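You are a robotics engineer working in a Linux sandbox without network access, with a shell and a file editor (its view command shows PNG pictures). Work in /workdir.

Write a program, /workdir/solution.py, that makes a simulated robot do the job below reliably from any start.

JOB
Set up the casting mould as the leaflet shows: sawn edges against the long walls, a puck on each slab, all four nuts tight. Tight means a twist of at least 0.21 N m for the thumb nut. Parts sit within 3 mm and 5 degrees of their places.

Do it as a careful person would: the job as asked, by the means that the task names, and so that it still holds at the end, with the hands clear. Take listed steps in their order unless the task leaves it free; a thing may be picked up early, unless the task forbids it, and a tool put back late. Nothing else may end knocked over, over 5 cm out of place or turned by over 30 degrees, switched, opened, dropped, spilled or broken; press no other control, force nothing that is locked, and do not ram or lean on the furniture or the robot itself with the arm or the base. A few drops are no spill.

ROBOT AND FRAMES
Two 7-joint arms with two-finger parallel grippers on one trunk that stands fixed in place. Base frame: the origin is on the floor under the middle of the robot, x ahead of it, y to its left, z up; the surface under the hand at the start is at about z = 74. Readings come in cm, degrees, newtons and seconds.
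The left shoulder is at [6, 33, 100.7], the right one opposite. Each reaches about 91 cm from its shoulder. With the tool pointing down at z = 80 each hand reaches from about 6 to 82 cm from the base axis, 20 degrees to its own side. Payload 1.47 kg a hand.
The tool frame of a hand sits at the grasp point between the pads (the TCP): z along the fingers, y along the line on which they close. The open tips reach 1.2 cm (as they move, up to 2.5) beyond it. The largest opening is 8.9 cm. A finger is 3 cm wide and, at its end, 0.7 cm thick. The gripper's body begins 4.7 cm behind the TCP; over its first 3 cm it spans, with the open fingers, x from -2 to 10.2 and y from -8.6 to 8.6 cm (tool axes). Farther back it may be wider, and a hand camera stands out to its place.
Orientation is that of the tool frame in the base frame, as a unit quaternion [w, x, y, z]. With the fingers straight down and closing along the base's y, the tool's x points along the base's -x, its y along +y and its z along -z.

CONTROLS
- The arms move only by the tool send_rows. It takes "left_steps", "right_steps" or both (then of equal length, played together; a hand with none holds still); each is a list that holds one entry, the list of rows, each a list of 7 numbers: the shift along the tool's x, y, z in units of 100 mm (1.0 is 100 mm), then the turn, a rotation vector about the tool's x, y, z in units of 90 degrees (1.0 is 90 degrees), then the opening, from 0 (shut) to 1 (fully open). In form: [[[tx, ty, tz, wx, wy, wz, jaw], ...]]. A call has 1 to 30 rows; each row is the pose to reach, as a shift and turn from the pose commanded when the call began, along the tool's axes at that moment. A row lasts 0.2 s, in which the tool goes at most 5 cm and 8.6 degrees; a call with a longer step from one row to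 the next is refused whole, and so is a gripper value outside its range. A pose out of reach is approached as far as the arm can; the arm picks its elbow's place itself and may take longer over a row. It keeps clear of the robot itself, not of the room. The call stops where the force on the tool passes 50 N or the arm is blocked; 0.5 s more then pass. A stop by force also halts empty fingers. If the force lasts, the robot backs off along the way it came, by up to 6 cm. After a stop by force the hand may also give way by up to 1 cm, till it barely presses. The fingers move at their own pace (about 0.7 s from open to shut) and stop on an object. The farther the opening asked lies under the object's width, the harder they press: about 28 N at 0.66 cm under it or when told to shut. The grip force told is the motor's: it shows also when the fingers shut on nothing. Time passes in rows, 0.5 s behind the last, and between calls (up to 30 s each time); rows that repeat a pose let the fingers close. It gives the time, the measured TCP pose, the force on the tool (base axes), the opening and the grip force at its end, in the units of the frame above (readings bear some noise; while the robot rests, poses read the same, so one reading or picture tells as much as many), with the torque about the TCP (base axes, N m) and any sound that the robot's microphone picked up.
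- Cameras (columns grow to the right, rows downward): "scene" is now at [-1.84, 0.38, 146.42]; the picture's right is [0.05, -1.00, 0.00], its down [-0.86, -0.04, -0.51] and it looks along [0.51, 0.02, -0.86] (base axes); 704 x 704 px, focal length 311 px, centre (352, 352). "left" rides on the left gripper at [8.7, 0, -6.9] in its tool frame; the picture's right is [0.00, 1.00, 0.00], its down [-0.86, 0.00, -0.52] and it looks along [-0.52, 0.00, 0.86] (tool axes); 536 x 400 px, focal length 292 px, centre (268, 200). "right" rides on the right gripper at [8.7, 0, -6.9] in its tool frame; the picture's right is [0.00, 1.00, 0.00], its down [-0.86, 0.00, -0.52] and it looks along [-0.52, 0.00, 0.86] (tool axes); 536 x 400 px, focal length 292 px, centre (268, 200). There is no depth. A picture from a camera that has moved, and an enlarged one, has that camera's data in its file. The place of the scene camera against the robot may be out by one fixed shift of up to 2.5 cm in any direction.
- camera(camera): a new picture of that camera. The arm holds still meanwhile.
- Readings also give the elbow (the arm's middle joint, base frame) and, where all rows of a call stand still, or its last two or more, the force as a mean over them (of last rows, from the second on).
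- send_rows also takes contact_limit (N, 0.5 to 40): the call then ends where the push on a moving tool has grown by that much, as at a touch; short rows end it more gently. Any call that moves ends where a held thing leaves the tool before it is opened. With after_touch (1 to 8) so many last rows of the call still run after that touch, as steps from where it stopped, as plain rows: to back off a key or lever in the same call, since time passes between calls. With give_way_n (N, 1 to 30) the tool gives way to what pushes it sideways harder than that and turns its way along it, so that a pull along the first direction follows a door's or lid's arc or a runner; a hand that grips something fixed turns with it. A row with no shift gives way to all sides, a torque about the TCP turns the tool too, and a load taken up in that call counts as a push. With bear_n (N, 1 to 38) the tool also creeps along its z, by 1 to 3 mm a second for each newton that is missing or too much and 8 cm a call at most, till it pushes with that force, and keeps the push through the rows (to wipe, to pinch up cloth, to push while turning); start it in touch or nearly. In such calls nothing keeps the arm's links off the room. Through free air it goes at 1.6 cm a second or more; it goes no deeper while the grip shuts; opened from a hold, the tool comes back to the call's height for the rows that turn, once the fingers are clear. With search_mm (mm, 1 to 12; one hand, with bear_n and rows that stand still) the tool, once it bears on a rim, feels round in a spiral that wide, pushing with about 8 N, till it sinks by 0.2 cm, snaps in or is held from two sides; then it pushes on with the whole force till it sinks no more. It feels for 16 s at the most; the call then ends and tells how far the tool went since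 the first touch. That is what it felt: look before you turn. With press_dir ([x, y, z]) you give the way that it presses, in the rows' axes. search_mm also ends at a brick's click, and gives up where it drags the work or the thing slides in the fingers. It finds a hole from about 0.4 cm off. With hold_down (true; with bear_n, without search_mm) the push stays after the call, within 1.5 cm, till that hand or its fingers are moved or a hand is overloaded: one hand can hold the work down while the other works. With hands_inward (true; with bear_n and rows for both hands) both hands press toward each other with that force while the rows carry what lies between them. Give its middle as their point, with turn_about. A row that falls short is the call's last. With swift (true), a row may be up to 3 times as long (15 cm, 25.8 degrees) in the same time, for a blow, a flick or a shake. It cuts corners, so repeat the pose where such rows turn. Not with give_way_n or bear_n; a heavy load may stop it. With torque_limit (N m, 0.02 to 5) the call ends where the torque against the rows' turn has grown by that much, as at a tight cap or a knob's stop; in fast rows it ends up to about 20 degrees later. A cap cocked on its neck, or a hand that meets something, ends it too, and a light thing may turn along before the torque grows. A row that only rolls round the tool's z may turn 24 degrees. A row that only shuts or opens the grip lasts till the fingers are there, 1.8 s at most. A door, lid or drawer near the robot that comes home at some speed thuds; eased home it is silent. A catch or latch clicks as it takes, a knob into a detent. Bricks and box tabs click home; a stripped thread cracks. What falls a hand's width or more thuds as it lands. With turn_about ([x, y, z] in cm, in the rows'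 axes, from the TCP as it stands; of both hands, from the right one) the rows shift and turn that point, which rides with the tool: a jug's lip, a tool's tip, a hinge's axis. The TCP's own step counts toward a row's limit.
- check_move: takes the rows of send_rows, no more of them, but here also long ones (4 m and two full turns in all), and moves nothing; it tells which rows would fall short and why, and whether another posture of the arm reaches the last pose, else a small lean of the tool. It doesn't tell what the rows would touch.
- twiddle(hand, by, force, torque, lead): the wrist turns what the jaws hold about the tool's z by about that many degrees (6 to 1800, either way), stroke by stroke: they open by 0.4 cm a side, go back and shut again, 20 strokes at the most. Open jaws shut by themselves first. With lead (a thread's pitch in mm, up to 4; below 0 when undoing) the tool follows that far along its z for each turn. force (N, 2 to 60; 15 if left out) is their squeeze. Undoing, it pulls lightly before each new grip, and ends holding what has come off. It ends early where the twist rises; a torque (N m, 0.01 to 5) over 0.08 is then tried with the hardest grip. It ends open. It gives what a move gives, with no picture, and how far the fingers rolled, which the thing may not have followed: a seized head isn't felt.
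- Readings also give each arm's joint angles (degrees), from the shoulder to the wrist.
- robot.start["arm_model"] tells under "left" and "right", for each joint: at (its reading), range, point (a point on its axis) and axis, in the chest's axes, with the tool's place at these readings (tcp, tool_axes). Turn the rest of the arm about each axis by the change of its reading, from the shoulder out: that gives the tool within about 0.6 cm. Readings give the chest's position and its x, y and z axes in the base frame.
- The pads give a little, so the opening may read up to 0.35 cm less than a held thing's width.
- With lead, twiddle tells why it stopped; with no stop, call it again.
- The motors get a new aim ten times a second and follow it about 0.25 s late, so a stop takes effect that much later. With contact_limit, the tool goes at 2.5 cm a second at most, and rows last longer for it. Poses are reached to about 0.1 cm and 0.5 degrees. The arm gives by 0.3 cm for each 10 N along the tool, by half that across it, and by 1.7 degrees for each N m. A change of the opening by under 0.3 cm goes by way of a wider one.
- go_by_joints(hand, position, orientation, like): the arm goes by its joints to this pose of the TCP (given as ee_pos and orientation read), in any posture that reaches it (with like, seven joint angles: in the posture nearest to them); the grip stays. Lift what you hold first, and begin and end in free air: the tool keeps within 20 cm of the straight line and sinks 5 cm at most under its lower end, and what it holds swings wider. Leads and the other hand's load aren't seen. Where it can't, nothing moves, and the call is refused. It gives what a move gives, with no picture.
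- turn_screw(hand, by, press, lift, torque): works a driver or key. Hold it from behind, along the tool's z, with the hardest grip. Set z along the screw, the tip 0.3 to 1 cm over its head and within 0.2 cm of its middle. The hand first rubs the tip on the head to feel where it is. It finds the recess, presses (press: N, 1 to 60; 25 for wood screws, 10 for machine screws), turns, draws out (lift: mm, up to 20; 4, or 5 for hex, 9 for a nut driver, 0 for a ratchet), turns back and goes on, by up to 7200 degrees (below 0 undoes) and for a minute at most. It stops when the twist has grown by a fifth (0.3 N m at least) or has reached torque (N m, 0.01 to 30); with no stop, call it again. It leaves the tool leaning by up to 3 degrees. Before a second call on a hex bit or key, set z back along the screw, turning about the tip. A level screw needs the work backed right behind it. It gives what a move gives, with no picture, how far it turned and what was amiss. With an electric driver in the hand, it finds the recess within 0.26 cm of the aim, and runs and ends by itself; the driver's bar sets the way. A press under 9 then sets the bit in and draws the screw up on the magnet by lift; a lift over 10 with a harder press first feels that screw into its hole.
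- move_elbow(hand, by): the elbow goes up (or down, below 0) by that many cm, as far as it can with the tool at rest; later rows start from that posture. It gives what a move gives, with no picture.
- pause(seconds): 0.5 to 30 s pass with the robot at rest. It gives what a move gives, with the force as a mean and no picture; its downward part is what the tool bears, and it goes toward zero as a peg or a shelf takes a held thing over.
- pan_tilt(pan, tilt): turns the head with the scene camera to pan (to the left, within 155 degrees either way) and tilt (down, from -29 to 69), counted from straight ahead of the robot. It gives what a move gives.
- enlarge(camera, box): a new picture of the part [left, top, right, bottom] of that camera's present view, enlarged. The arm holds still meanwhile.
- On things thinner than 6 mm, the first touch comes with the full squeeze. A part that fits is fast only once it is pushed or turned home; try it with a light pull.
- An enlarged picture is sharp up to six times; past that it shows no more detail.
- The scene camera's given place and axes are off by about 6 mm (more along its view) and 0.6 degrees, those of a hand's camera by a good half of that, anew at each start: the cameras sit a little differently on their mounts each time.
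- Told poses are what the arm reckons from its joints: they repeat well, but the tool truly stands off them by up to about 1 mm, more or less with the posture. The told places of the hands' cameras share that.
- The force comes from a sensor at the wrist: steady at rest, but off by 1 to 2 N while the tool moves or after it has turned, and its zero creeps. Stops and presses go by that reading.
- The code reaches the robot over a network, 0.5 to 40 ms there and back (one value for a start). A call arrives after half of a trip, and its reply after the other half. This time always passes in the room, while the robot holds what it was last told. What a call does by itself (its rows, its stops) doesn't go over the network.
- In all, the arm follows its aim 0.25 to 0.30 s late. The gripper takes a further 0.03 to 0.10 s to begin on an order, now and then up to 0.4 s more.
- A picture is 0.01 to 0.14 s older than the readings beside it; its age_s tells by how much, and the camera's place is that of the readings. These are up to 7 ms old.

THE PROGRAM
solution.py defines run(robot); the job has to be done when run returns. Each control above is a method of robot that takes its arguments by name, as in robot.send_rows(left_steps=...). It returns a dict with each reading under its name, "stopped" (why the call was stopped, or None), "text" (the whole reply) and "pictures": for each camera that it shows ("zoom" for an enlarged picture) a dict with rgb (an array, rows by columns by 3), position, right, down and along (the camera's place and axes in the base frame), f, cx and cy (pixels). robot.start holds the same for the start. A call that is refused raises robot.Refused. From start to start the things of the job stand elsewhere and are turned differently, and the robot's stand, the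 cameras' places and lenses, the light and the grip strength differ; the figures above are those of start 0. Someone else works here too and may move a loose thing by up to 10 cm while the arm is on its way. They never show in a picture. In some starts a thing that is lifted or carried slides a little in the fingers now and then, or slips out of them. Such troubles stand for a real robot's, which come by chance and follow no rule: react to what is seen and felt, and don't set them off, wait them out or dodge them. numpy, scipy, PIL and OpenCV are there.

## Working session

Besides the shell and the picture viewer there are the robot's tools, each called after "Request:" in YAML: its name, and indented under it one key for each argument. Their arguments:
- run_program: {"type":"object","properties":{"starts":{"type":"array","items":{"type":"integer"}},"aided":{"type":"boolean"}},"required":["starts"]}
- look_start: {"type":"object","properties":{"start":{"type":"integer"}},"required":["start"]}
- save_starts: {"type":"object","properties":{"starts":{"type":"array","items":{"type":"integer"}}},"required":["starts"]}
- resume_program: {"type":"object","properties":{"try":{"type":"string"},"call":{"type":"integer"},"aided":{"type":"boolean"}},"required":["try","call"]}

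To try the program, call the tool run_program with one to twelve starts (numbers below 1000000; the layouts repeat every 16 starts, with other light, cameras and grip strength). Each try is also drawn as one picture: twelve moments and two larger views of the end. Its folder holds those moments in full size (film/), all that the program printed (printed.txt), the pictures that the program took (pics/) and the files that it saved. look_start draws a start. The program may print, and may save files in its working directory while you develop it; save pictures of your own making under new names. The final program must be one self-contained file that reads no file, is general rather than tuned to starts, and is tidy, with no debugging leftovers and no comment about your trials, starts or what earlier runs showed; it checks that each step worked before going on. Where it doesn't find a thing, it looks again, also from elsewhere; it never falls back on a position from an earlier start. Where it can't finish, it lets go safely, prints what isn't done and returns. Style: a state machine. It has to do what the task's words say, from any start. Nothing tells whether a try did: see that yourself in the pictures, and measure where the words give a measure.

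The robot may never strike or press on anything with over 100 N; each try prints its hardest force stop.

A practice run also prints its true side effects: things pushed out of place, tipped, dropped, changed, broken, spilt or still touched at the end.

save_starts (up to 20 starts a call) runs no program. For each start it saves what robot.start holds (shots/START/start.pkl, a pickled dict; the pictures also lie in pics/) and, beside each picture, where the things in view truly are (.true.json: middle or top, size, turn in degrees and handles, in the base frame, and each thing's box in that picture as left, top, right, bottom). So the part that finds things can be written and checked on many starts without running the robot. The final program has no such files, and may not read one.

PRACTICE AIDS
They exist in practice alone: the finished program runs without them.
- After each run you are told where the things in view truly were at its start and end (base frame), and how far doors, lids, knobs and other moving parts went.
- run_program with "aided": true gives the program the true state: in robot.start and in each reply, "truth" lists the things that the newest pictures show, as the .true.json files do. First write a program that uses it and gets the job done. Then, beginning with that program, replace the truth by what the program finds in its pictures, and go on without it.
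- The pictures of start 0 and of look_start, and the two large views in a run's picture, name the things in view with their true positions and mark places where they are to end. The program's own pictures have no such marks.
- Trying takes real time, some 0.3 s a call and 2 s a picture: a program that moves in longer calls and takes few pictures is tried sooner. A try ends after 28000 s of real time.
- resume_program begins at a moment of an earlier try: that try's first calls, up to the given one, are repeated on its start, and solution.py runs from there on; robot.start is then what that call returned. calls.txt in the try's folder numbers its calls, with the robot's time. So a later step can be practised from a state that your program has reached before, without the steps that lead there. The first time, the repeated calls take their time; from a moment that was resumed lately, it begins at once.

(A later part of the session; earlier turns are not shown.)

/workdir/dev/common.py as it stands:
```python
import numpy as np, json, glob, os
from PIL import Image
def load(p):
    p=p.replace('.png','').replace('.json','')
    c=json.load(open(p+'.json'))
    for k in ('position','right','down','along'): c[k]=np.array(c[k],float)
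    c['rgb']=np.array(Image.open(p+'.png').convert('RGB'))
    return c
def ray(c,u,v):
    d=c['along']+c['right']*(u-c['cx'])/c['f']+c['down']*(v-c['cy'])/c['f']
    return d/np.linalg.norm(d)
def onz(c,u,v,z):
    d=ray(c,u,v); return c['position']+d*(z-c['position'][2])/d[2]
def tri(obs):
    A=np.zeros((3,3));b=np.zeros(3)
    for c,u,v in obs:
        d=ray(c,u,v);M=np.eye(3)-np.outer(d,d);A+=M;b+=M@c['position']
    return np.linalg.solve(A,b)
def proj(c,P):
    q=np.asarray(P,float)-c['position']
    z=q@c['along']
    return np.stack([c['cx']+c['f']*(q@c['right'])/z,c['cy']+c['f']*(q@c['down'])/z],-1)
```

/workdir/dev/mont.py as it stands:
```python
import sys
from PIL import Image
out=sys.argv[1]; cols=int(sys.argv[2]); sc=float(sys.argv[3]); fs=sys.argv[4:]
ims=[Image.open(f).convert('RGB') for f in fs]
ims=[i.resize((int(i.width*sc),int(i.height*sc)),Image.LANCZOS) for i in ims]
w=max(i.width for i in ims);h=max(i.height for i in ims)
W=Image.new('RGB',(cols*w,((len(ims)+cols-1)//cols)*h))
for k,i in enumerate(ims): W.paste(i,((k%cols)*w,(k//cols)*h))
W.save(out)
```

View /workdir/m.png

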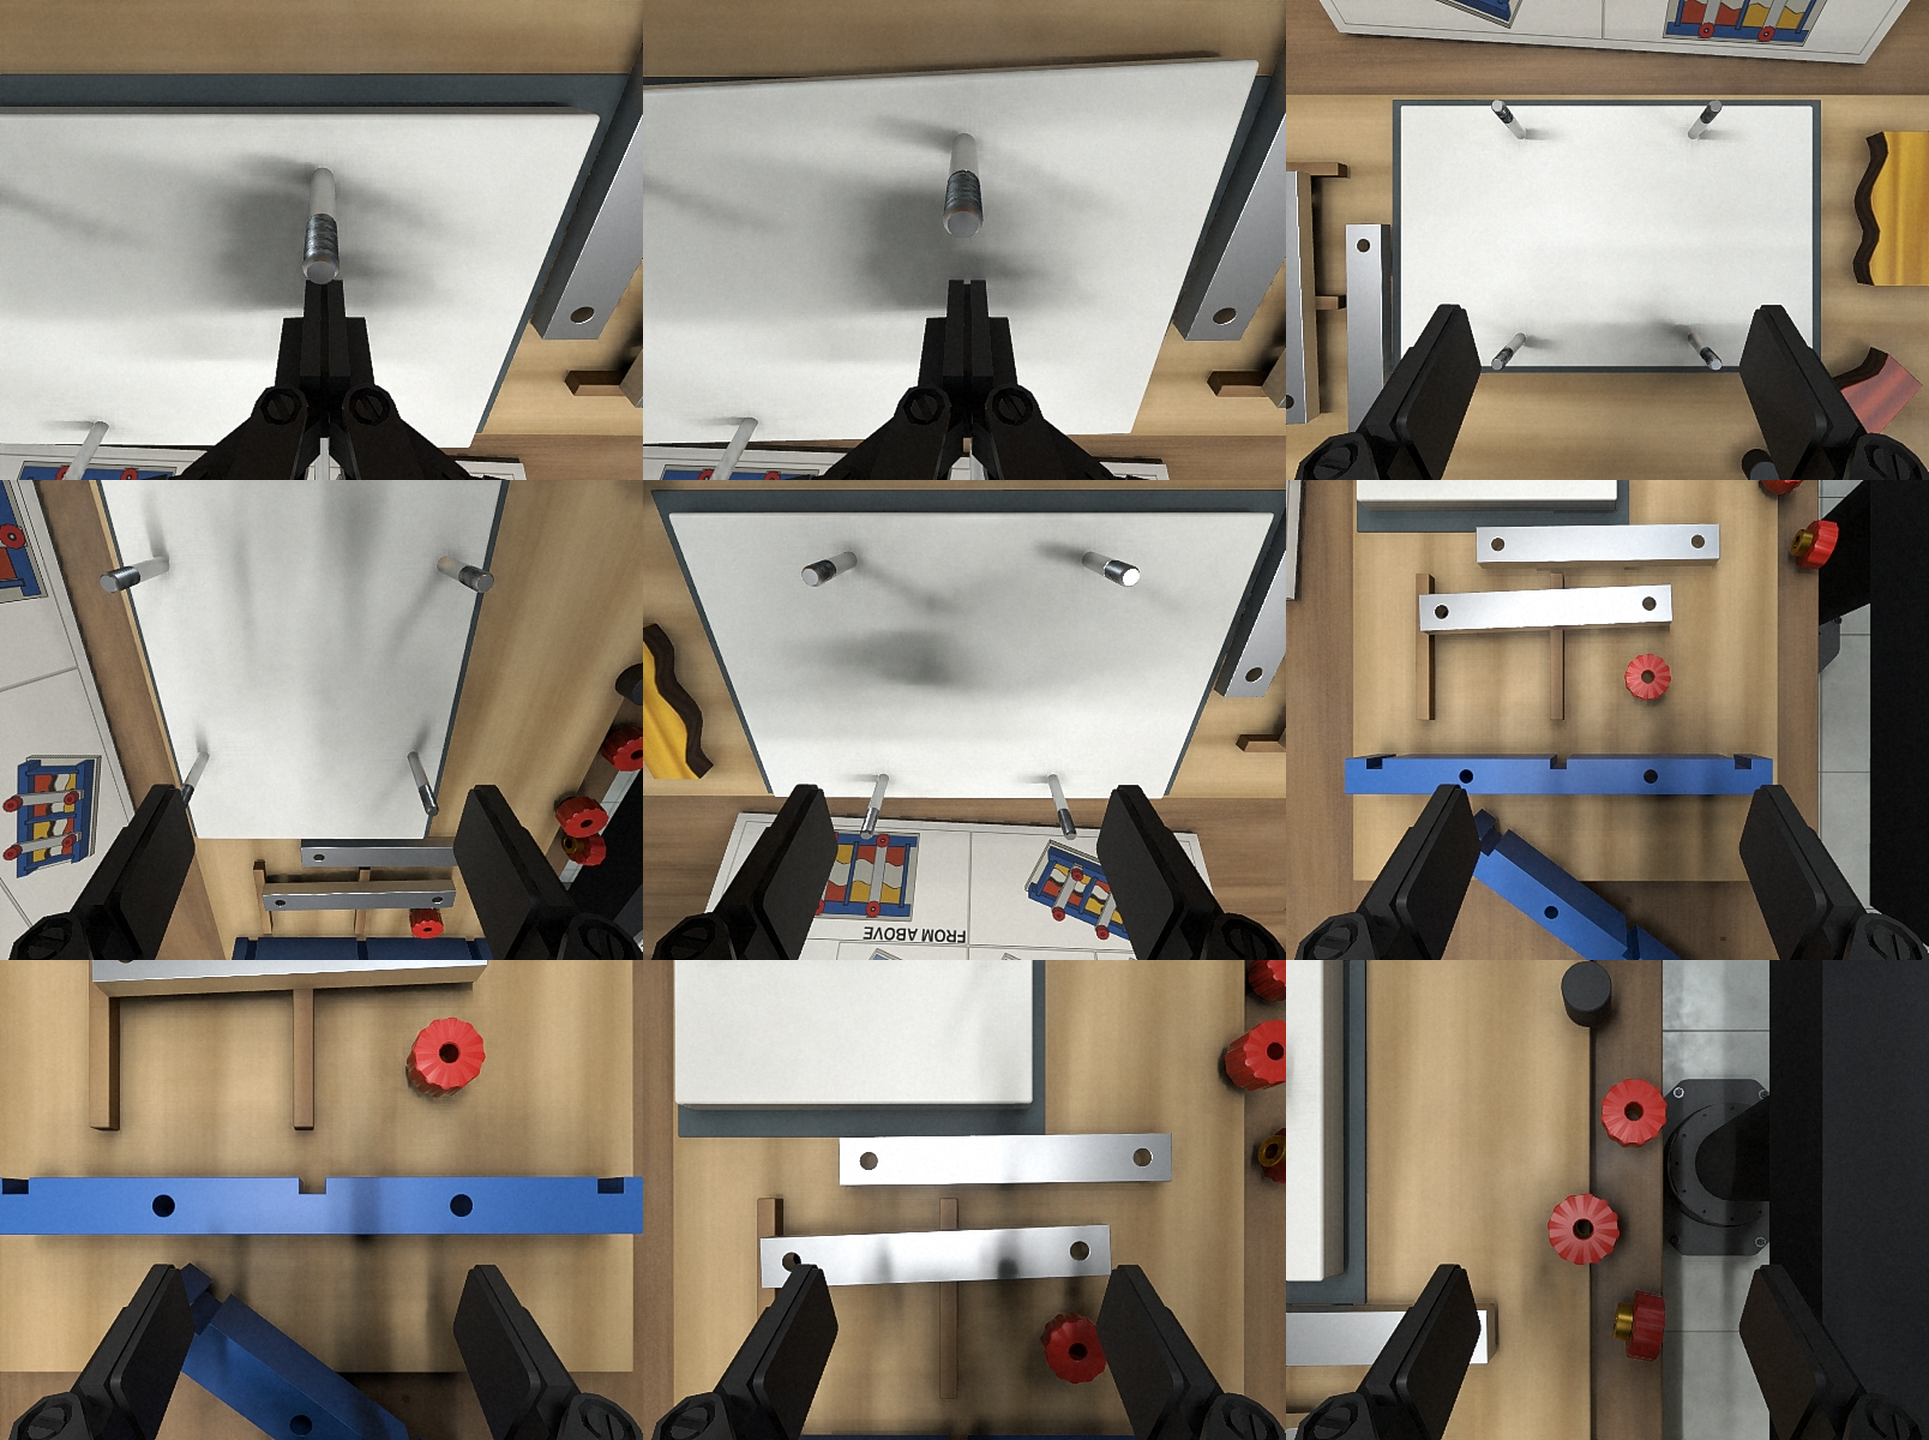

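```bash
mkdir -p /workdir/src; cd /workdir/src; cat > 10_math.py <<'E'
import itertools

import cv2
import numpy as np
from scipy import ndimage
from scipy.spatial.transform import Rotation

cv2.setNumThreads(1)

# ---------------------------------------------------------------------------
# Poses: 4 x 4 matrices, lengths in cm, angles in degrees
# ---------------------------------------------------------------------------

X, Y, Z = np.eye(3)


def unit(v):
    return v / (np.linalg.norm(v, axis=-1, keepdims=True) + 1e-12)


def pose(R=None, p=(0, 0, 0)):
    T = np.eye(4)
    T[:3, 3] = p
    if R is not None:
        T[:3, :3] = R
    return T


def shift(*p):
    return pose(p=p[0] if len(p) == 1 else p)


def turn(axis, degrees):
    return pose(cv2.Rodrigues(np.radians(degrees) * np.asarray(axis, float))[0])


def inv(T):
    return pose(T[:3, :3].T, -T[:3, :3].T @ T[:3, 3])


def apply(T, points):
    return np.asarray(points, float) @ T[:3, :3].T + T[:3, 3]


def rotvec(T):
    return np.degrees(Rotation.from_matrix(T[:3, :3]).as_rotvec())


def to_vector(T):
    """Shift and rotation vector of a pose, as six numbers."""
    return np.r_[T[:3, 3], rotvec(T)]


def from_vector(v):
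    return pose(cv2.Rodrigues(np.radians(np.asarray(v[3:], float)))[0], v[:3])


def apart(A, B):
    """Distance and angle between two poses."""
    cosine = (np.sum(A[:3, :3] * B[:3, :3]) - 1) / 2
    return np.linalg.norm(A[:3, 3] - B[:3, 3]), np.degrees(np.arccos(np.clip(cosine, -1, 1)))


def between(A, B, share):
    return A @ from_vector(share * to_vector(inv(A) @ B))


def angle(a, b):
    return np.degrees(np.arccos(np.clip(np.sum(unit(a) * unit(b), axis=-1), -1, 1)))


def turned_about(T, point, axis, degrees):
    return shift(point) @ turn(axis, degrees) @ shift(-np.asarray(point)) @ T


def raised(T, height):
    return shift(0, 0, height) @ T


def heading(v):
    return np.degrees(np.arctan2(v[1], v[0]))


def tool_pose(p, facing, lean=0.0):
    """Fingers down, camera on the side `facing`; a lean raises the camera and draws the wrist back."""
    return shift(np.asarray(p, float)) @ turn(Z, facing) @ turn(X, 180) @ turn(Y, lean)

E
cat > 20_kin.py <<'E'

# ---------------------------------------------------------------------------
# Arm kinematics
# ---------------------------------------------------------------------------

UPPER_ARM = np.array([5.25, 0.0, 29.3])
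FOREARM = np.array([-7.75, 0.0, 34.25])
WRIST_TO_TCP = np.array([-7.6, 0.0, 24.68])
HALF_TURN = np.diag([-1.0, -1.0, 1.0])


def about(axis, radians):
    """Stack of rotation matrices about the coordinate axis with that index."""
    i, j = (axis + 1) % 3, (axis + 2) % 3
    R = np.zeros(np.shape(radians) + (3, 3))
    R[..., axis, axis] = 1
    R[..., i, i] = R[..., j, j] = np.cos(radians)
    R[..., j, i] = np.sin(radians)
    R[..., i, j] = -R[..., j, i]
    return R


class Kinematics:
    SWIVELS = np.radians([-25, -10, 5, 20, 35, 50, 65, 80])

    def __init__(self, model, chest):
        self.shoulder = np.array(chest) + model["point"][0]
        self.side = np.sign(self.shoulder[1])
        self.sense = np.sign(model["axis"][0][2])
        self.low, self.high = np.array(model["range"]).T

    def forward(self, joints):
        """Elbow, wrist and tool pose at these joint angles."""
        q, s = np.radians(joints), self.sense
        R = about(2, s * q[0]) @ about(1, q[1]) @ about(2, s * q[2])
        elbow = self.shoulder + R @ UPPER_ARM
        R = R @ about(1, q[3])
        wrist = elbow + R @ FOREARM
        R = R @ about(2, s * q[4]) @ about(1, q[5])
        return elbow, wrist, pose(R @ about(2, s * q[6]) @ HALF_TURN, wrist + R @ WRIST_TO_TCP)

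    def spheres(self, joints):
        """Middles and radii of balls that cover the arm down to the gripper."""
        elbow, wrist, T = self.forward(joints)
        top, flange = apply(T, [[0, 0, -25], [0, 0, -13]])
        chain = [(self.shoulder, elbow, 6, 7.5), (elbow, wrist, 8, 7.5), (wrist, top, 2, 6.0), (top, flange, 4, 5.0)]
        return (np.vstack([np.linspace(a, b, n) for a, b, n, _ in chain]),
                np.concatenate([np.full(n, r) for _, _, n, r in chain]))

    def postures(self, tools):
        """Joint angles (poses x swivels x 7) that reach the poses, and their strain (inf: no way)."""
        tools = np.asarray(tools).reshape(-1, 1, 4, 4)
        z = tools[..., :3, 2]
        top = tools[..., :3, 3] - WRIST_TO_TCP[2] * z - self.shoulder
        a, b = np.linalg.norm(UPPER_ARM), np.linalg.norm(FOREARM)
        bend_a, bend_b = np.arcsin(UPPER_ARM[0] / a), -np.arcsin(FOREARM[0] / b)
        swivel = self.SWIVELS[None, :, None]
        fore = unit(top) + 0 * swivel
        for _ in range(9):
            offset = unit(fore - z * np.sum(fore * z, -1, keepdims=True))
            wrist = top + WRIST_TO_TCP[0] * offset
            span = np.linalg.norm(wrist, axis=-1, keepdims=True)
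            line = wrist / span
            left = unit(np.cross(Z, line))
            out = np.cos(swivel) * np.cross(line, left) + np.sin(swivel) * self.side * left
            at_wrist = np.arccos(np.clip((b * b + span ** 2 - a * a) / (2 * b * span), -1, 1)) + bend_b
            fore = np.cos(at_wrist) * line - np.sin(at_wrist) * out
        settled = np.sum(offset * unit(fore - z * np.sum(fore * z, -1, keepdims=True)), -1) > 0.9995
        at_shoulder = np.arccos(np.clip((a * a + span ** 2 - b * b) / (2 * a * span), -1, 1)) + bend_a
        upper = np.cos(at_shoulder) * line + np.sin(at_shoulder) * out
        hinge = np.cross(out, line)
        R3 = np.stack([np.cross(hinge, upper), hinge, upper], -1)
        R4 = np.stack([np.cross(hinge, fore), hinge, fore], -1)
        q1, q2, q3 = self.euler(R3)
        q5, q6, q7 = self.euler(np.swapaxes(R4, -1, -2) @ tools[..., :3, :3] @ HALF_TURN)
        behind = np.abs(q1) + np.abs(q3) > 200
        q1, q3 = (np.where(behind, q - 180 * np.sign(q), q) for q in (q1, q3))
        q = np.stack([q1, np.where(behind, -q2, q2), q3, np.degrees(at_shoulder + at_wrist)[..., 0], q5, q6, q7], -1)
        room = np.minimum(q - self.low, self.high - q).min(-1)
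        slack = a + b - span[..., 0]
        strain = (0.6 * (self.SWIVELS - 0.4) ** 2 + np.clip(1 - room / 35, 0, 1) ** 2 * 3
                  + np.clip(1 - slack / 5, 0, 1) ** 2 * 4 + np.clip(1 - q6 / 40, 0, 1) ** 2 * 4
                  + (q5 / 120) ** 4)
        return q, np.where(settled & (room > 6) & (slack > 0.6) & (q6 > 12) & (span[..., 0] > 20), strain, np.inf)

    def euler(self, R):
        return (self.sense * np.degrees(np.arctan2(R[..., 1, 2], R[..., 0, 2])),
                np.degrees(np.arccos(np.clip(R[..., 2, 2], -1, 1))),
                self.sense * np.degrees(np.arctan2(R[..., 2, 1], -R[..., 2, 0])))

    def strain(self, tools):
        return self.postures(tools)[1].min(-1)

E
cd ../dev; cat > t1.py <<'E'
exec(open('../src/10_math.py').read()+open('../src/20_kin.py').read())
import pickle,time
np.set_printoptions(precision=1,suppress=True,linewidth=150)
d=pickle.load(open('../shots/0/start.pkl','rb'))
K={h:Kinematics(d['arm_model'][h],d['chest position']) for h in ('left','right')}
for h,k in K.items():
    e,w,T=k.forward(d[h+'_joint angles']);print(e,T[:3,3],d[h+'_ee_pos'])
    q,s=k.postures(T)
    print(q[0][[2,4]],s[0],[apart(k.forward(x)[2],T)[0].round(3) for x in q[0]])
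t=time.time();K['left'].strain([T]*1000);print(time.time()-t)
for lean in (20,30,40,45,50,55,60):
    print(lean,K['left'].strain([tool_pose([83.6,.9,84],f,lean) for f in range(-90,50,10)]))
for lean in (20,30,40,45,50):
    print(lean,K['left'].strain([tool_pose([78.6,.9,84],f,lean) for f in range(-90,50,10)]))
E
python3 t1.py
cat > xarm.py <<'E'
import time,pickle
np.set_printoptions(precision=2,suppress=True,linewidth=170)
class Arm:
    def __init__(s,robot,name):
        s.robot=robot;s.name=name;s.read(robot.start);s.C=s.T.copy();s.jaw=min(1,s.gap/8.88);s.k=Kinematics(robot.start['arm_model'][name],robot.start['chest position'])
    def read(s,r):
        n=s.name;q=r[n+'_orientation']
        s.T=pose(Rotation.from_quat(list(q[1:])+[q[0]]).as_matrix(),r[n+'_ee_pos']);s.time=r['time_s']
        s.gap=r[n+'_finger_gap'];s.f=np.array(r[n+'_wrist_force']);s.t=np.array(r[n+'_torque']);s.q=np.array(r[n+'_joint angles']);s.gf=r[n+'_grip_force']
        s.extra=[l for l in r['text'].split('\n') if not l.startswith(('left','right','chest','head','time','stops so'))]
    def rows(s,T,step=4,ang=8,n=None):
        d,a=apart(s.C,T);n=n or int(max(1,np.ceil(d/step),np.ceil(a/ang)));v=to_vector(inv(s.C)@T)/[10,10,10,90,90,90]
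        return [[*map(float,v*k/n),float(s.jaw)] for k in range(1,n+1)]
    def move(s,T=None,jaw=None,step=4,hold=0,ang=8,**kw):
        T=s.C if T is None else T
        if jaw is not None: s.jaw=jaw
        rows=s.rows(T,step,ang);rows+=[rows[-1]]*hold
        r=s.robot.send_rows(**{s.name+'_steps':[rows]},**kw);s.read(r)
        s.C=s.T.copy() if r['stopped'] or 'bear_n' in kw or 'commanded' in r['text'] else T.copy()
        return r
    def go(s,T):
        q=Rotation.from_matrix(T[:3,:3]).as_quat();Q,st=s.k.postures(T);i=st[0].argmin()
        if not np.isfinite(st[0,i]): print('NO IK',T[:3,3]);return
        q0=s.q;t0=s.time
        try: r=s.robot.go_by_joints(hand=s.name,position=list(map(float,T[:3,3])),orientation=[float(q[3]),*map(float,q[:3])],like=list(map(float,Q[0,i])))
        except s.robot.Refused as e: print('REFUSED',e,s.q,Q[0,i]);return
        s.read(r);s.C=T.copy();s.info=f'dq {np.abs(s.q-q0).max():.0f} off {np.abs(s.q-Q[0,i]).max():.1f} t {s.time-t0:.1f}'
        return r
    def show(s,t=''):
        print(t,s.name[0],s.time,'p',s.T[:3,3],'d',s.T[:3,3]-s.C[:3,3],rotvec(s.T@inv(s.C)),'f',s.f,'t',s.t,'gap',s.gap,s.gf,*s.extra)
E
cat ../src/10_math.py ../src/20_kin.py xarm.py > ../solution.py; cat >> ../solution.py <<'E'
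def run(robot):
    L=Arm(robot,'left');R=Arm(robot,'right');log=[]
    def pic(n,box=None,tag=''):
        r=robot.camera(camera=n) if box is None else robot.enlarge(camera=n,box=box)
        c=dict(list(r['pictures'].values())[0]);c['tool']={x.name:(x.T,x.gap,x.q) for x in (L,R)};c['hand']=n;c['tag']=tag;log.append(c)
    L.go(tool_pose([40,30,100],-90,0));print(L.info)
    R.go(tool_pose([40,-30,100],90,0));print(R.info)
    for p,f,l in (([47,-3,92],0,31),([51,-5,92],80,31),([51,-3,90],0,0),([51,-3,90],170,0),([51,-3,90],90,0),([49,-24.2,84],0,31),([34,-24.2,84],0,31),([33,-34.3,84],0,31),([47,-32.7,84],0,31),([42,-38,104],0,31)):
        R.go(tool_pose(p,f,l));R.show(R.info);pic('right',tag='r')
    R.go(tool_pose([40,-35,100],0,31))
    for p,f,l in (([47,-3,92],0,31),([51,-1,92],-80,31),([51,-3,90],0,0),([51,-3,90],-170,0),([51,-3,90],-90,0),([37,-3,87],0,60),([42,25,104],0,31),([45,35.5,90],-90,31),([26,13,83],-90,31)):
        L.go(tool_pose(p,f,l));L.show(L.info);pic('left',tag='l')
    pic('left',[168,100,368,300],'nut');pic('left',[168,0,368,200],'nut')
    L.go(tool_pose([45,14,100],-90,0))
    R.go(tool_pose([45,-14,97.5],90,110));R.show(R.info)
    pic('right',tag='g')
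    for j in (.55,.3,0):
        L.move(jaw=j);L.show();pic('right',tag='g')
    L.go(tool_pose([45,14,100],0,0));pic('right',tag='g')
    L.move(jaw=1);pic('right',tag='g')
    L.go(tool_pose([45,14,100],90,0));pic('right',tag='g')
    for j in (.55,.3,0):
        L.move(jaw=j);L.show();pic('right',tag='g')
    pickle.dump(log,open('log.pkl','wb'))
E
```

```text
[  6.   34.6 130.4] [ 43.9  14.8 105. ] [43.87, 14.84, 104.96]
[[  46.2  -12.1  -18.5  115.5   -4.    76.1 -150.9]
 [ -77.7   30.3  118.8  114.1  -26.6   82.5 -131.4]] [inf 1.3 0.3 0.  0.  0.1 0.3 0.6] [np.float64(0.0), np.float64(0.0), np.float64(0.0), np.float64(0.0), np.float64(0.0), np.float64(0.0), np.float64(0.0), np.float64(0.0)]
[  8.8 -43.  128.6] [ 42.8 -17.5 100.5] [42.84, -17.5, 100.42]
[[  39.7  -15.3  -15.2  126.1   -4.2   68.8 -153.6]
 [  93.7  -32.9  -58.4  124.6  -28.4   75.9 -132.7]] [inf 1.7 0.5 0.  0.  0.1 0.3 0.6] [np.float64(0.0), np.float64(0.0), np.float64(0.0), np.float64(0.0), np.float64(0.0), np.float64(0.0), np.float64(0.0), np.float64(0.0)]
0.0315549373626709
20 [inf inf inf inf inf inf inf inf inf inf inf inf inf inf]
30 [inf inf inf inf inf inf inf inf inf inf inf inf inf inf]
40 [inf inf inf inf 2.7 2.1 1.9 1.9 2.  2.4 inf inf inf inf]
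45 [inf inf inf inf 2.  1.9 1.8 1.7 1.6 1.9 2.7 inf inf inf]
50 [inf inf inf 2.5 1.9 2.  1.9 1.8 1.6 1.6 2.1 inf inf inf]
55 [inf inf inf 2.1 1.8 2.  2.5 2.  1.6 1.5 1.8 3.4 inf inf]
60 [inf inf inf 1.9 1.7 2.2 3.2 2.6 1.9 1.5 1.6 3.  inf inf]
20 [inf inf inf inf inf 3.1 2.7 2.7 3.  inf inf inf inf inf]
30 [inf inf 3.  1.3 0.6 0.3 0.3 0.3 0.3 0.6 1.3 2.7 inf inf]
40 [inf inf 0.9 0.3 0.5 0.6 0.6 0.5 0.3 0.2 0.3 1.  2.9 inf]
45 [inf 2.5 0.5 0.3 0.6 0.9 0.9 0.8 0.6 0.4 0.2 0.6 2.3 inf]
50 [inf 2.  0.3 0.4 0.8 1.3 1.3 1.2 0.8 0.5 0.3 0.5 1.9 inf]
```

Request:
run_program:
  starts: [0]
  aided: true

```text
start 0: the program ran to its end; ended at 80 s after 61 calls; force stops 0; side effects: none; picture: runs/005_start0/film.png
truly, at the start (base frame, cm): long mould wall middle [41.1, 44.8, 76.7], turned 142.0 degrees; long mould wall middle [45.5, 31.8, 77.1], turned -180.0 degrees; short mould wall middle [53.5, -38.8, 77.1], turned -90.0 degrees; short mould wall middle [58.9, -49.7, 76.6], turned 159.0 degrees; short mould wall middle [41.9, -49.3, 74.5], turned 99.0 degrees; red live-edge slab middle [38.0, -24.2, 76.3], turned 0.0 degrees; hold-down puck middle [29.1, -1.9, 76.2], turned -152.0 degrees; yellow live-edge slab middle [36.9, -34.3, 76.3], turned 6.0 degrees; hold-down puck middle [27.1, -6.6, 74.8], turned 43.0 degrees; yellow live-edge slab middle [53.0, -24.2, 76.3], turned 0.0 degrees; hold-down puck middle [27.7, -12.9, 74.8], turned -134.0 degrees; red live-edge slab middle [50.6, -32.7, 76.3], turned 12.0 degrees; hold-down puck middle [33.4, -14.6, 76.2], turned 94.0 degrees; clamp bar middle [42.9, 14.9, 76.0], turned -89.0 degrees; clamp bar middle [46.6, 20.0, 77.0], turned 92.0 degrees; thumb nut middle [39.3, 24.9, 76.5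], turned 174.0 degrees
truly, at the end (base frame, cm): long mould wall middle [41.1, 44.8, 76.7], turned 142.0 degrees; long mould wall middle [45.5, 31.8, 77.1], turned -180.0 degrees; short mould wall middle [53.5, -38.8, 77.1], turned -90.0 degrees; short mould wall middle [41.9, -49.3, 74.5], turned 99.0 degrees; red live-edge slab middle [38.0, -24.2, 76.3], turned 0.0 degrees; hold-down puck middle [29.1, -1.9, 76.2], turned -152.0 degrees; yellow live-edge slab middle [36.9, -34.3, 76.3], turned 6.0 degrees; hold-down puck middle [27.1, -6.6, 74.8], turned 43.0 degrees; yellow live-edge slab middle [53.0, -24.2, 76.3], turned 0.0 degrees; hold-down puck middle [27.7, -12.9, 74.8], turned -134.0 degrees; red live-edge slab middle [50.6, -32.7, 76.3], turned 12.0 degrees; hold-down puck middle [33.4, -14.6, 76.2], turned 94.0 degrees; clamp bar middle [42.9, 14.9, 76.0], turned -89.0 degrees; clamp bar middle [46.6, 20.0, 77.0], turned 92.0 degrees; thumb nut middle [39.3, 24.9, 76.5], turned 174.0 degrees; thumb nut middle [26.6, 14.5, 75.5], turned 80.0 degrees
0.0 p [ 47.01 -32.68  83.91] d [ 0.01  0.02 -0.09] [-0.14  0.15  0.08] f [-0.2  1.   1. ] t [-0.13  0.03 -0.06] gap 8.88 0.1
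dq 72 off 1.9 t 2.1 r 32.1 p [ 41.97 -37.97 104.  ] d [-0.03  0.03  0.  ] [ 0.14 -0.21 -0.08] f [-0.3  0.5  0.8] t [-0.07  0.   -0.04] gap 8.88 0.0
dq 161 off 3.0 t 34.6 l 37.0 p [46.97 -3.06 91.97] d [-0.03 -0.06 -0.03] [ 0.19 -0.1   0.17] f [-0.3 -0.9 -0.6] t [ 0.1  -0.05  0.13] gap 8.88 0.0
dq 113 off 1.9 t 2.9 l 39.9 p [50.94 -0.99 92.02] d [-0.06  0.01  0.02] [ 0.13 -0.05 -0.21] f [-0.3 -0.7 -0.6] t [0.04 0.   0.07] gap 8.88 0.1
dq 74 off 2.2 t 2.4 l 42.3 p [51.   -3.04 89.99] d [ 0.   -0.04 -0.01] [0.11 0.   0.  ] f [-0.3 -1.3 -0.7] t [ 0.17 -0.06  0.02] gap 8.88 0.2
dq 169 off 0.7 t 4.1 l 46.4 p [51.   -3.02 90.  ] d [ 0.   -0.02  0.  ] [-0.   -0.   -0.02] f [-0.2 -0.3 -0.4] t [ 0.04 -0.03  0.01] gap 8.88 0.0
dq 79 off 1.6 t 2.3 l 48.7 p [50.97 -2.99 90.07] d [-0.03  0.01  0.07] [ 0. -0. -0.] f [-0.3 -0.8 -0.4] t [ 0.11 -0.05  0.01] gap 8.88 0.1
dq 179 off 0.9 t 4.3 l 53.0 p [36.99 -3.02 87.03] d [-0.01 -0.02  0.03] [ 0.16 -0.   -0.04] f [ 0.2 -0.8 -0.6] t [0.03 0.01 0.17] gap 8.88 0.1
dq 103 off 1.5 t 2.8 l 55.8 p [ 41.99  25.01 104.01] d [-0.01  0.01  0.01] [-0.2   0.04  0.3 ] f [-0.2 -1.  -0.9] t [ 0.1  -0.07  0.12] gap 8.88 0.0
dq 150 off 0.5 t 3.7 l 59.5 p [44.97 35.55 89.97] d [-0.03  0.05 -0.03] [ 0.18 -0.16  0.04] f [-0.4 -0.8 -0.6] t [0.06 0.   0.06] gap 8.88 0.1
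NO IK [26. 13. 83.]
dq 150 off 0.5 t 3.7 l 59.5 p [44.97 35.55 89.97] d [-0.03  0.05 -0.03] [ 0.18 -0.16  0.04] f [-0.4 -0.8 -0.6] t [0.06 0.   0.06] gap 8.88 0.1
dq 163 off 0.2 t 33.4 r 66.5 p [ 45.02 -14.06  97.49] d [ 0.02 -0.06 -0.01] [0.22 0.16 0.09] f [ 0.7  0.7 -0.3] t [ 0.07 -0.12  0.04] gap 8.88 0.0
 l 67.7 p [ 45.03  13.98 100.  ] d [ 0.03 -0.02  0.  ] [-0.24  0.08  0.16] f [-0.1 -1.1 -0.5] t [ 0.16 -0.03  0.02] gap 4.88 0.1
 l 68.7 p [ 45.03  13.97 100.  ] d [ 0.03 -0.03  0.  ] [-0.24  0.08  0.16] f [-0.2 -1.2 -0.6] t [ 0.16 -0.03  0.01] gap 2.68 0.0
 l 69.7 p [ 45.03  13.98 100.  ] d [ 0.03 -0.02  0.  ] [-0.24  0.08  0.16] f [-0.2 -1.  -0.6] t [ 0.14 -0.04  0.01] gap 0.0 22.5
 l 77.4 p [45.   13.99 99.96] d [ 0.   -0.01 -0.04] [-0.08 -0.24 -0.16] f [-0.1 -1.1 -0.3] t [ 0.15 -0.03  0.02] gap 4.88 0.1
 l 78.4 p [45.01 14.   99.96] d [ 0.01  0.   -0.04] [-0.08 -0.24 -0.16] f [-0.2 -1.  -0.4] t [ 0.14 -0.04  0.01] gap 2.68 0.0
 l 79.5 p [45.01 14.   99.96] d [ 0.01  0.   -0.04] [-0.08 -0.24 -0.16] f [-0.1 -1.1 -0.5] t [ 0.15 -0.04  0.02] gap 0.0 22.6
```

```bash
cd /workdir; head -n 14 runs/005*/printed.txt | cut -c1-120; python3 dev/mont.py m.png 4 0.93 $(ls runs/005*/pics/*.png | tail -n 12)
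```

```text
dq 82 off 0.5 t 2.4
dq 70 off 0.9 t 4.5
dq 157 off 1.7 t 3.8 r 8.3 p [47.   -2.99 91.98] d [ 0.    0.01 -0.02] [-0.17  0.15  0.19] f [0.  0.8 0.6] t [-0.12  0.0
dq 170 off 0.3 t 4.1 r 12.4 p [51.   -4.98 92.  ] d [0.   0.02 0.  ] [ 0.03  0.02 -0.09] f [0.5 0.7 0.4] t [-0.13  0.05 
dq 131 off 0.3 t 3.4 r 15.8 p [50.99 -2.96 90.  ] d [-0.01  0.04  0.  ] [0.34 0.23 0.11] f [-0.1  0.7  0.7] t [-0.1   0.
dq 170 off 0.4 t 4.1 r 19.9 p [51.03 -2.99 89.95] d [ 0.03  0.01 -0.05] [ 0.11 -0.01  0.13] f [ 0.3 -0.1  0.4] t [0.02 0
dq 79 off 2.6 t 2.3 r 22.2 p [51.04 -3.05 90.  ] d [ 0.04 -0.05  0.  ] [-0.16  0.    0.16] f [0.  0.6 0.5] t [-0.09  0.0
dq 126 off 0.8 t 3.2 r 25.4 p [ 48.98 -24.2   84.02] d [-0.02  0.    0.02] [-0.22  0.15 -0.06] f [0.1 0.7 0.8] t [-0.09 
NO IK [ 34.  -24.2  84. ]
dq 126 off 0.8 t 3.2 r 25.4 p [ 48.98 -24.2   84.02] d [-0.02  0.    0.02] [-0.22  0.15 -0.06] f [0.1 0.7 0.8] t [-0.09 
NO IK [ 33.  -34.3  84. ]
dq 126 off 0.8 t 3.2 r 25.4 p [ 48.98 -24.2   84.02] d [-0.02  0.    0.02] [-0.22  0.15 -0.06] f [0.1 0.7 0.8] t [-0.09 
dq 177 off 2.2 t 4.6 r 30.0 p [ 47.01 -32.68  83.91] d [ 0.01  0.02 -0.09] [-0.14  0.15  0.08] f [-0.2  1.   1. ] t [-0.
dq 72 off 1.9 t 2.1 r 32.1 p [ 41.97 -37.97 104.  ] d [-0.03  0.03  0.  ] [ 0.14 -0.21 -0.08] f [-0.3  0.5  0.8] t [-0.0
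```

View /workdir/m.png

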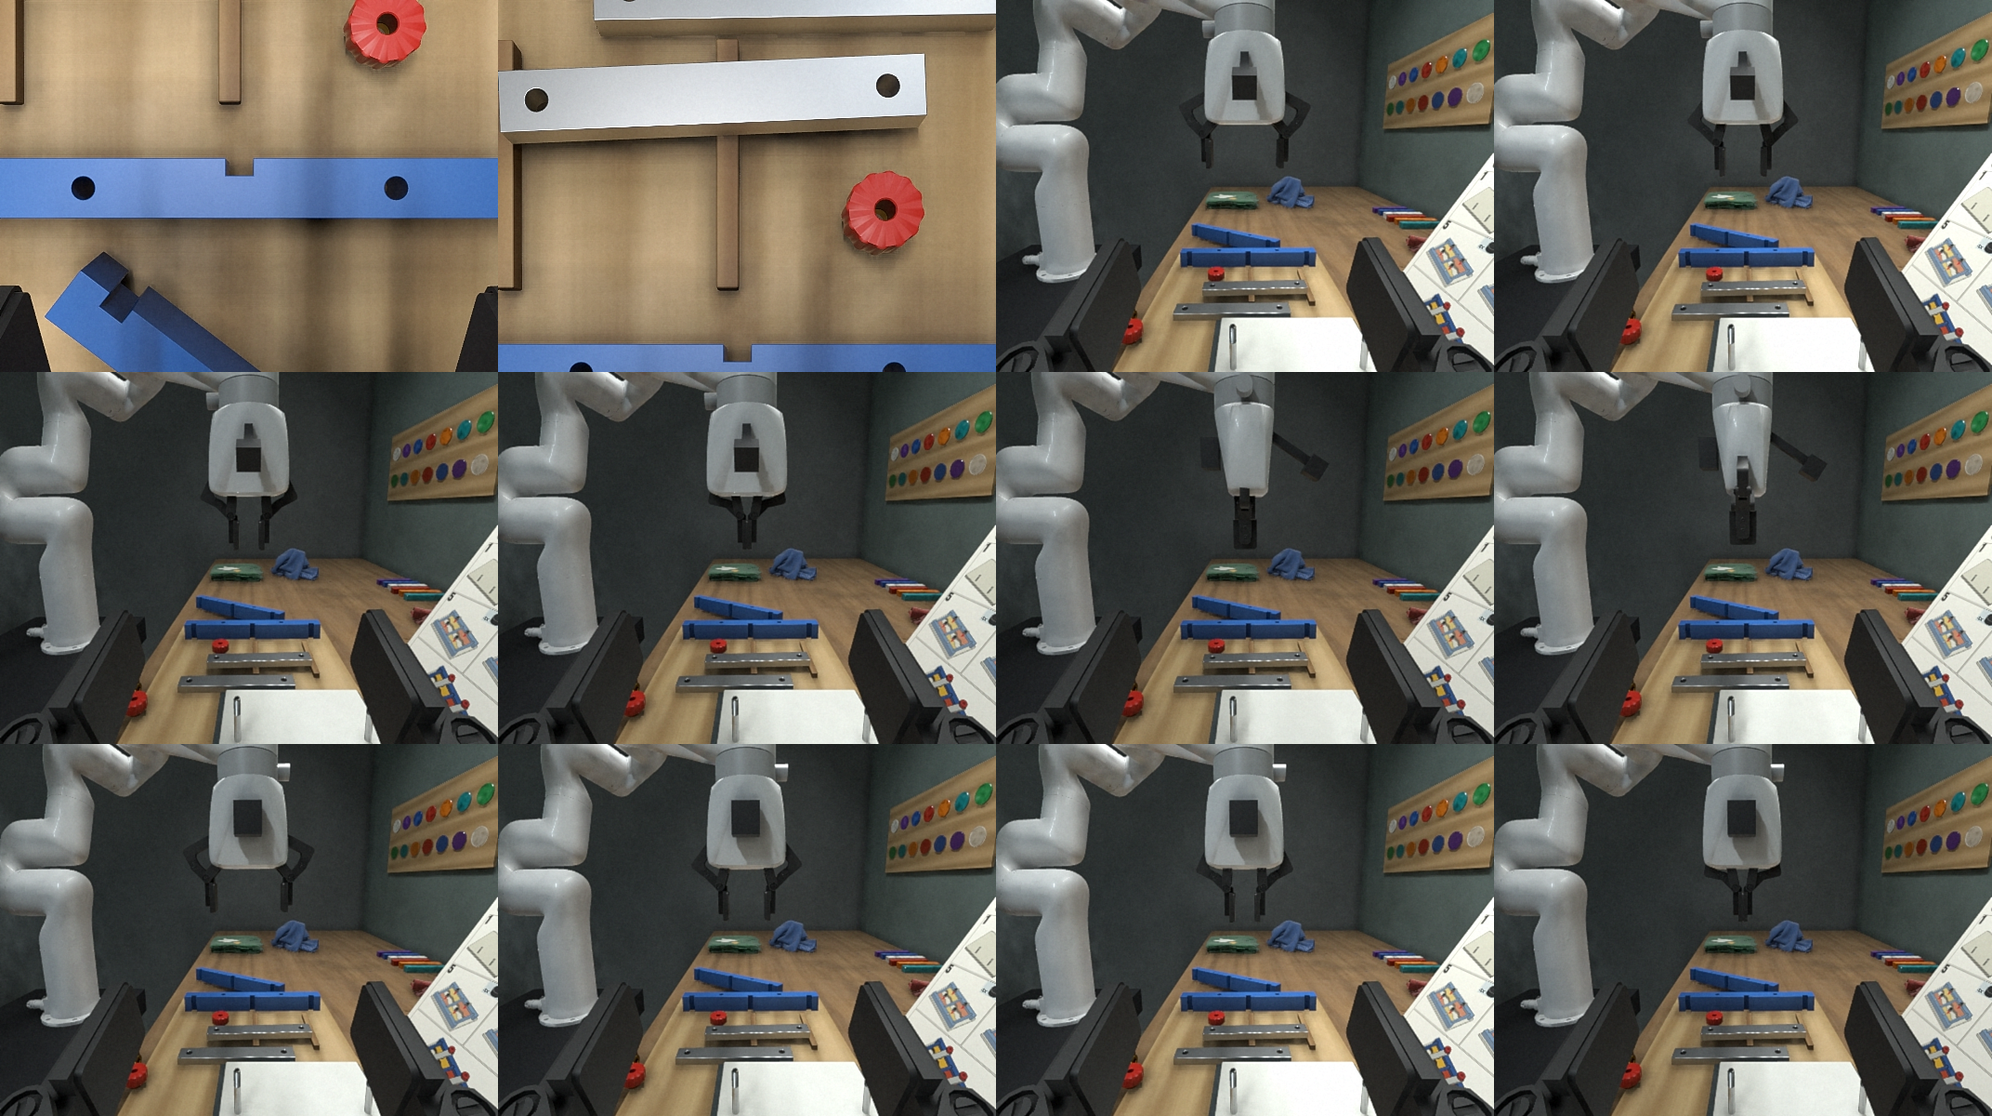

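```bash
cd /workdir/dev; cat >> common.py <<'E'
import cv2,pickle
def ortho(c,T,ur,vr,s=40,gamma=1,grid=1):
    """picture on the plane z=0 of T; u to right, v down"""
    u,v=np.meshgrid(np.arange(ur[0],ur[1],1/s),np.arange(vr[0],vr[1],1/s))
    P=np.stack([u,v,0*u],-1)@T[:3,:3].T+T[:3,3]
    m=(proj(c,P)-.5).astype(np.float32)
    im=cv2.remap(c['rgb'],m[...,0],m[...,1],cv2.INTER_CUBIC)
    im=(255*(im/255.)**gamma).astype(np.uint8);o=im.copy()
    if grid:
        for a in np.arange(np.ceil(ur[0]),ur[1],grid): x=int((a-ur[0])*s);cv2.line(o,(x,0),(x,o.shape[0]),(0,255,0),1);cv2.putText(im,f'{a:g}',(x+1,10),0,.35,(255,255,0))
        for a in np.arange(np.ceil(vr[0]),vr[1],grid): y=int((a-vr[0])*s);cv2.line(o,(0,y),(o.shape[1],y),(0,255,0),1);cv2.putText(im,f'{a:g}',(1,y-1),0,.35,(255,255,0))
    return cv2.addWeighted(im,.8,o,.2,0)
def sheet(ims,cols,out='/workdir/m.png'):
    h=max(i.shape[0] for i in ims);w=max(i.shape[1] for i in ims)
    W=np.zeros((h*((len(ims)+cols-1)//cols),w*cols,3),np.uint8)
    for k,i in enumerate(ims): W[k//cols*h:k//cols*h+i.shape[0],k%cols*w:k%cols*w+i.shape[1]]=i if i.ndim==3 else i[...,None]
    Image.fromarray(W).save(out)
E
python3 - <<'E'
from common import *
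exec(open('../src/10_math.py').read())
log=pickle.load(open('../runs/005_start0/log.pkl','rb'))
G=[c for c in log if c['tag']=='g']
ims=[]
for i in (6,7,8,9):
    c=G[i];T=c['tool']['left'][0]
    ims.append(ortho(c,T@pose(np.array([[0,1,0],[0,0,1],[1,0,0]]).T,[-.7,0,0]),(-10,10),(-20,4),30,.45))
for i in (4,5):
    c=G[i];T=c['tool']['left'][0]
    ims.append(ortho(c,T@pose(np.array([[1,0,0],[0,0,1],[0,-1,0]]).T),(-8,12),(-20,4),30,.45))
sheet(ims,3)
E
```

```text
(no output)
```

View /workdir/m.png

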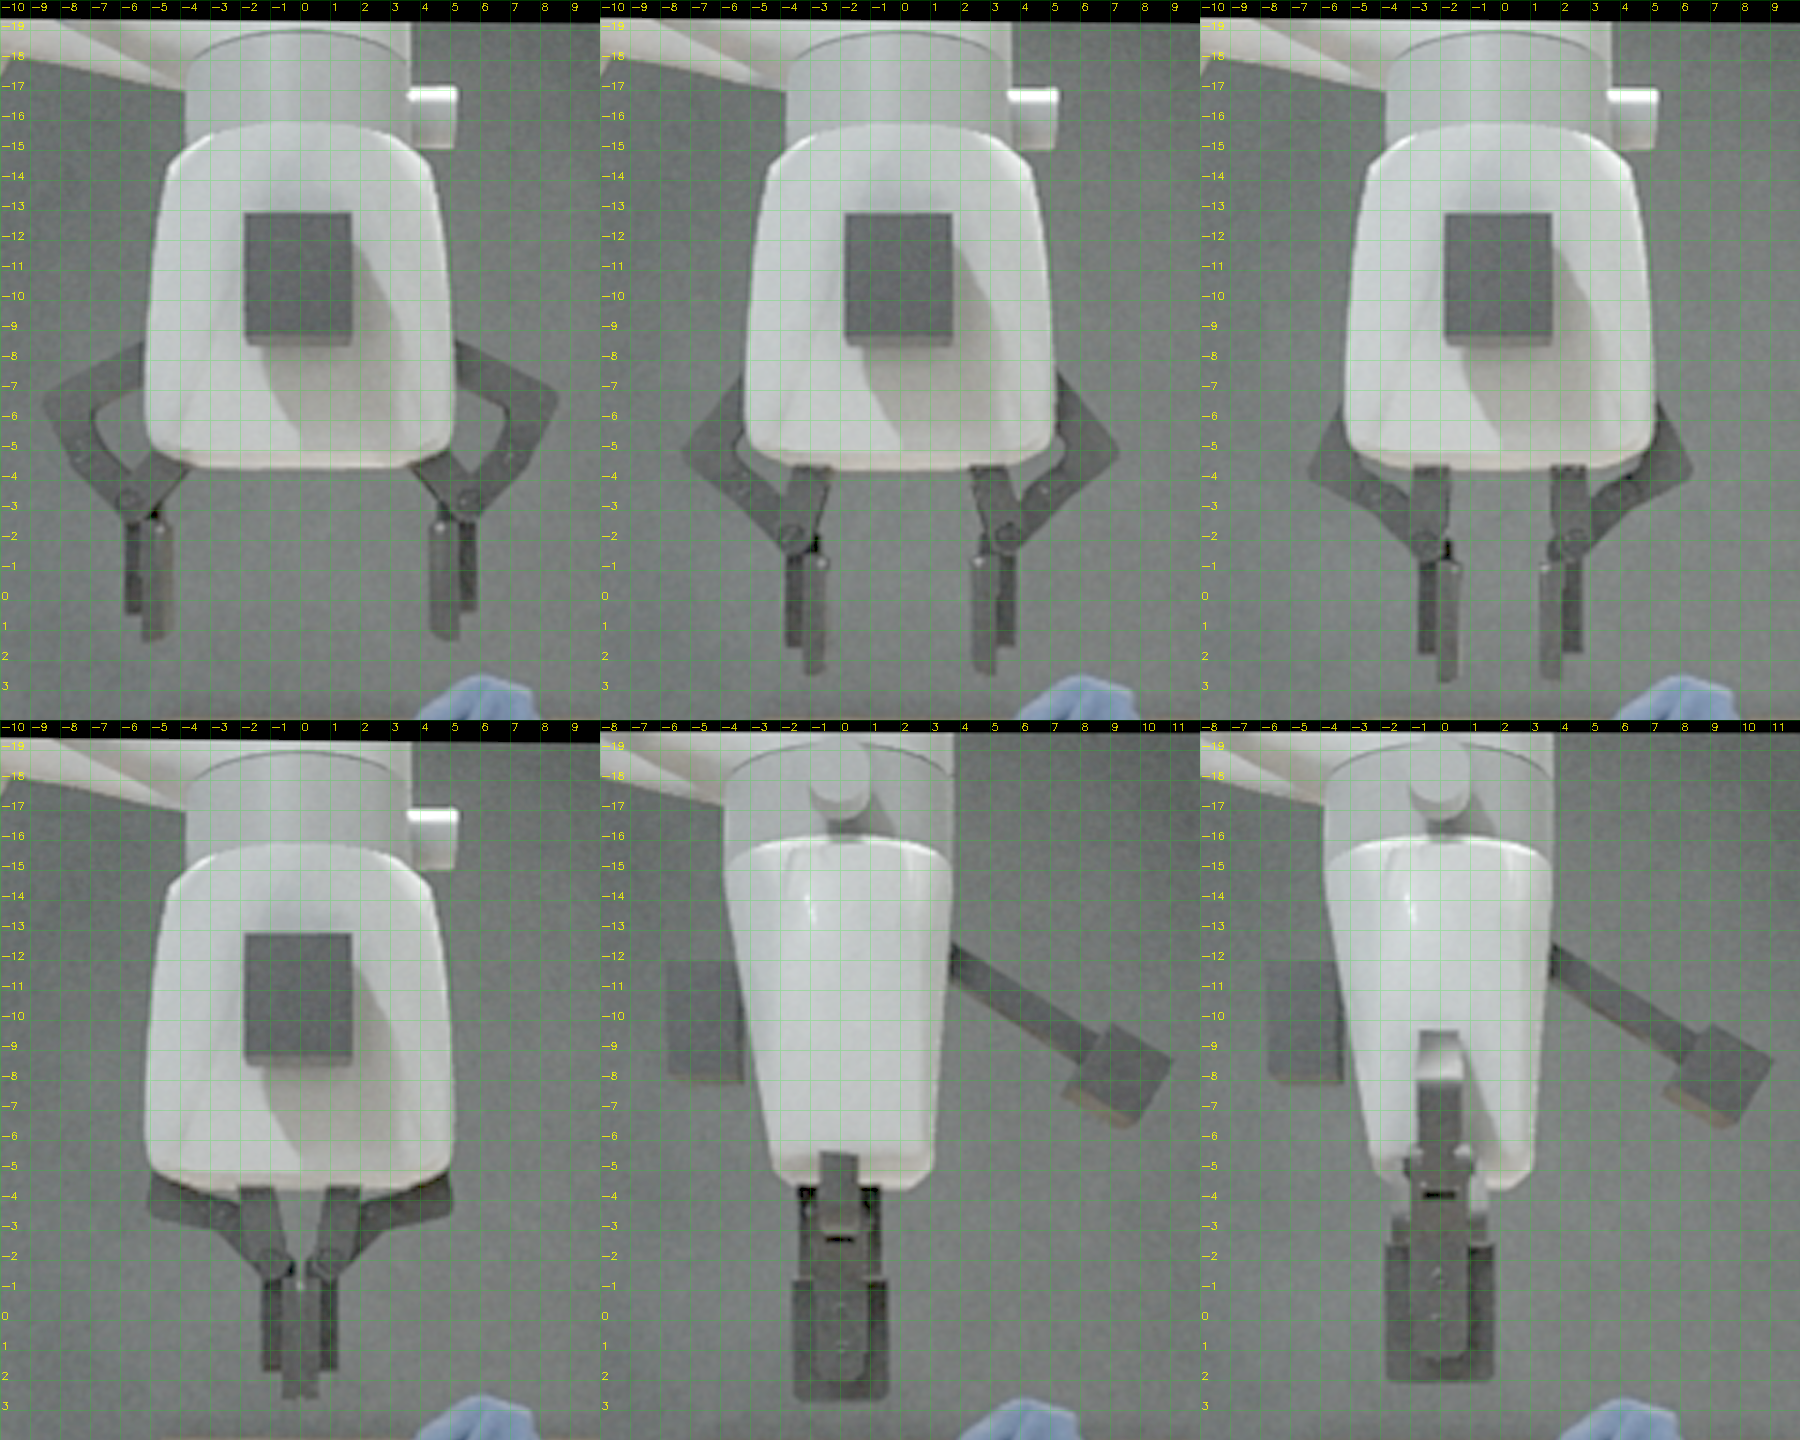

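```bash
cd /workdir/dev; python3 - <<'E'
from common import *
exec(open('../src/10_math.py').read())
log=pickle.load(open('../runs/005_start0/log.pkl','rb'))
R=[c for c in log if c['tag']=='r'];L=[c for c in log if c['tag']=='l'];N=[c for c in log if c['tag']=='nut']
def top(x,y,z,yaw=0): return shift(x,y,z)@turn(Z,yaw)@pose(np.array([[0,-1,0],[-1,0,0],[0,0,-1]]).T)
ims=[ortho(R[0],top(51.2,-2.9,77),(-17,17),(-12,12),20),
ortho(L[5],shift(43.7,-2.9,77)@pose(np.array([[0,-1,0],[0,0,-1],[1,0,0]]).T),(-8.5,8.5),(-9,3),40),
ortho(R[5],top(53,-24.2,77.2,90),(-7,7),(-5,5),48),
ortho(R[8],top(50.6,-32.7,77.2,102),(-7,7),(-5,5),48),
ortho(R[9],top(51.2,-2.9,76.2),(14,52),(-13,27),14,grid=2),
ortho(L[6],top(51.2,-2.9,75.4),(-50,-8),(-13,27),14,grid=2)]
sheet(ims,3)
E
```

```text
(no output)
```

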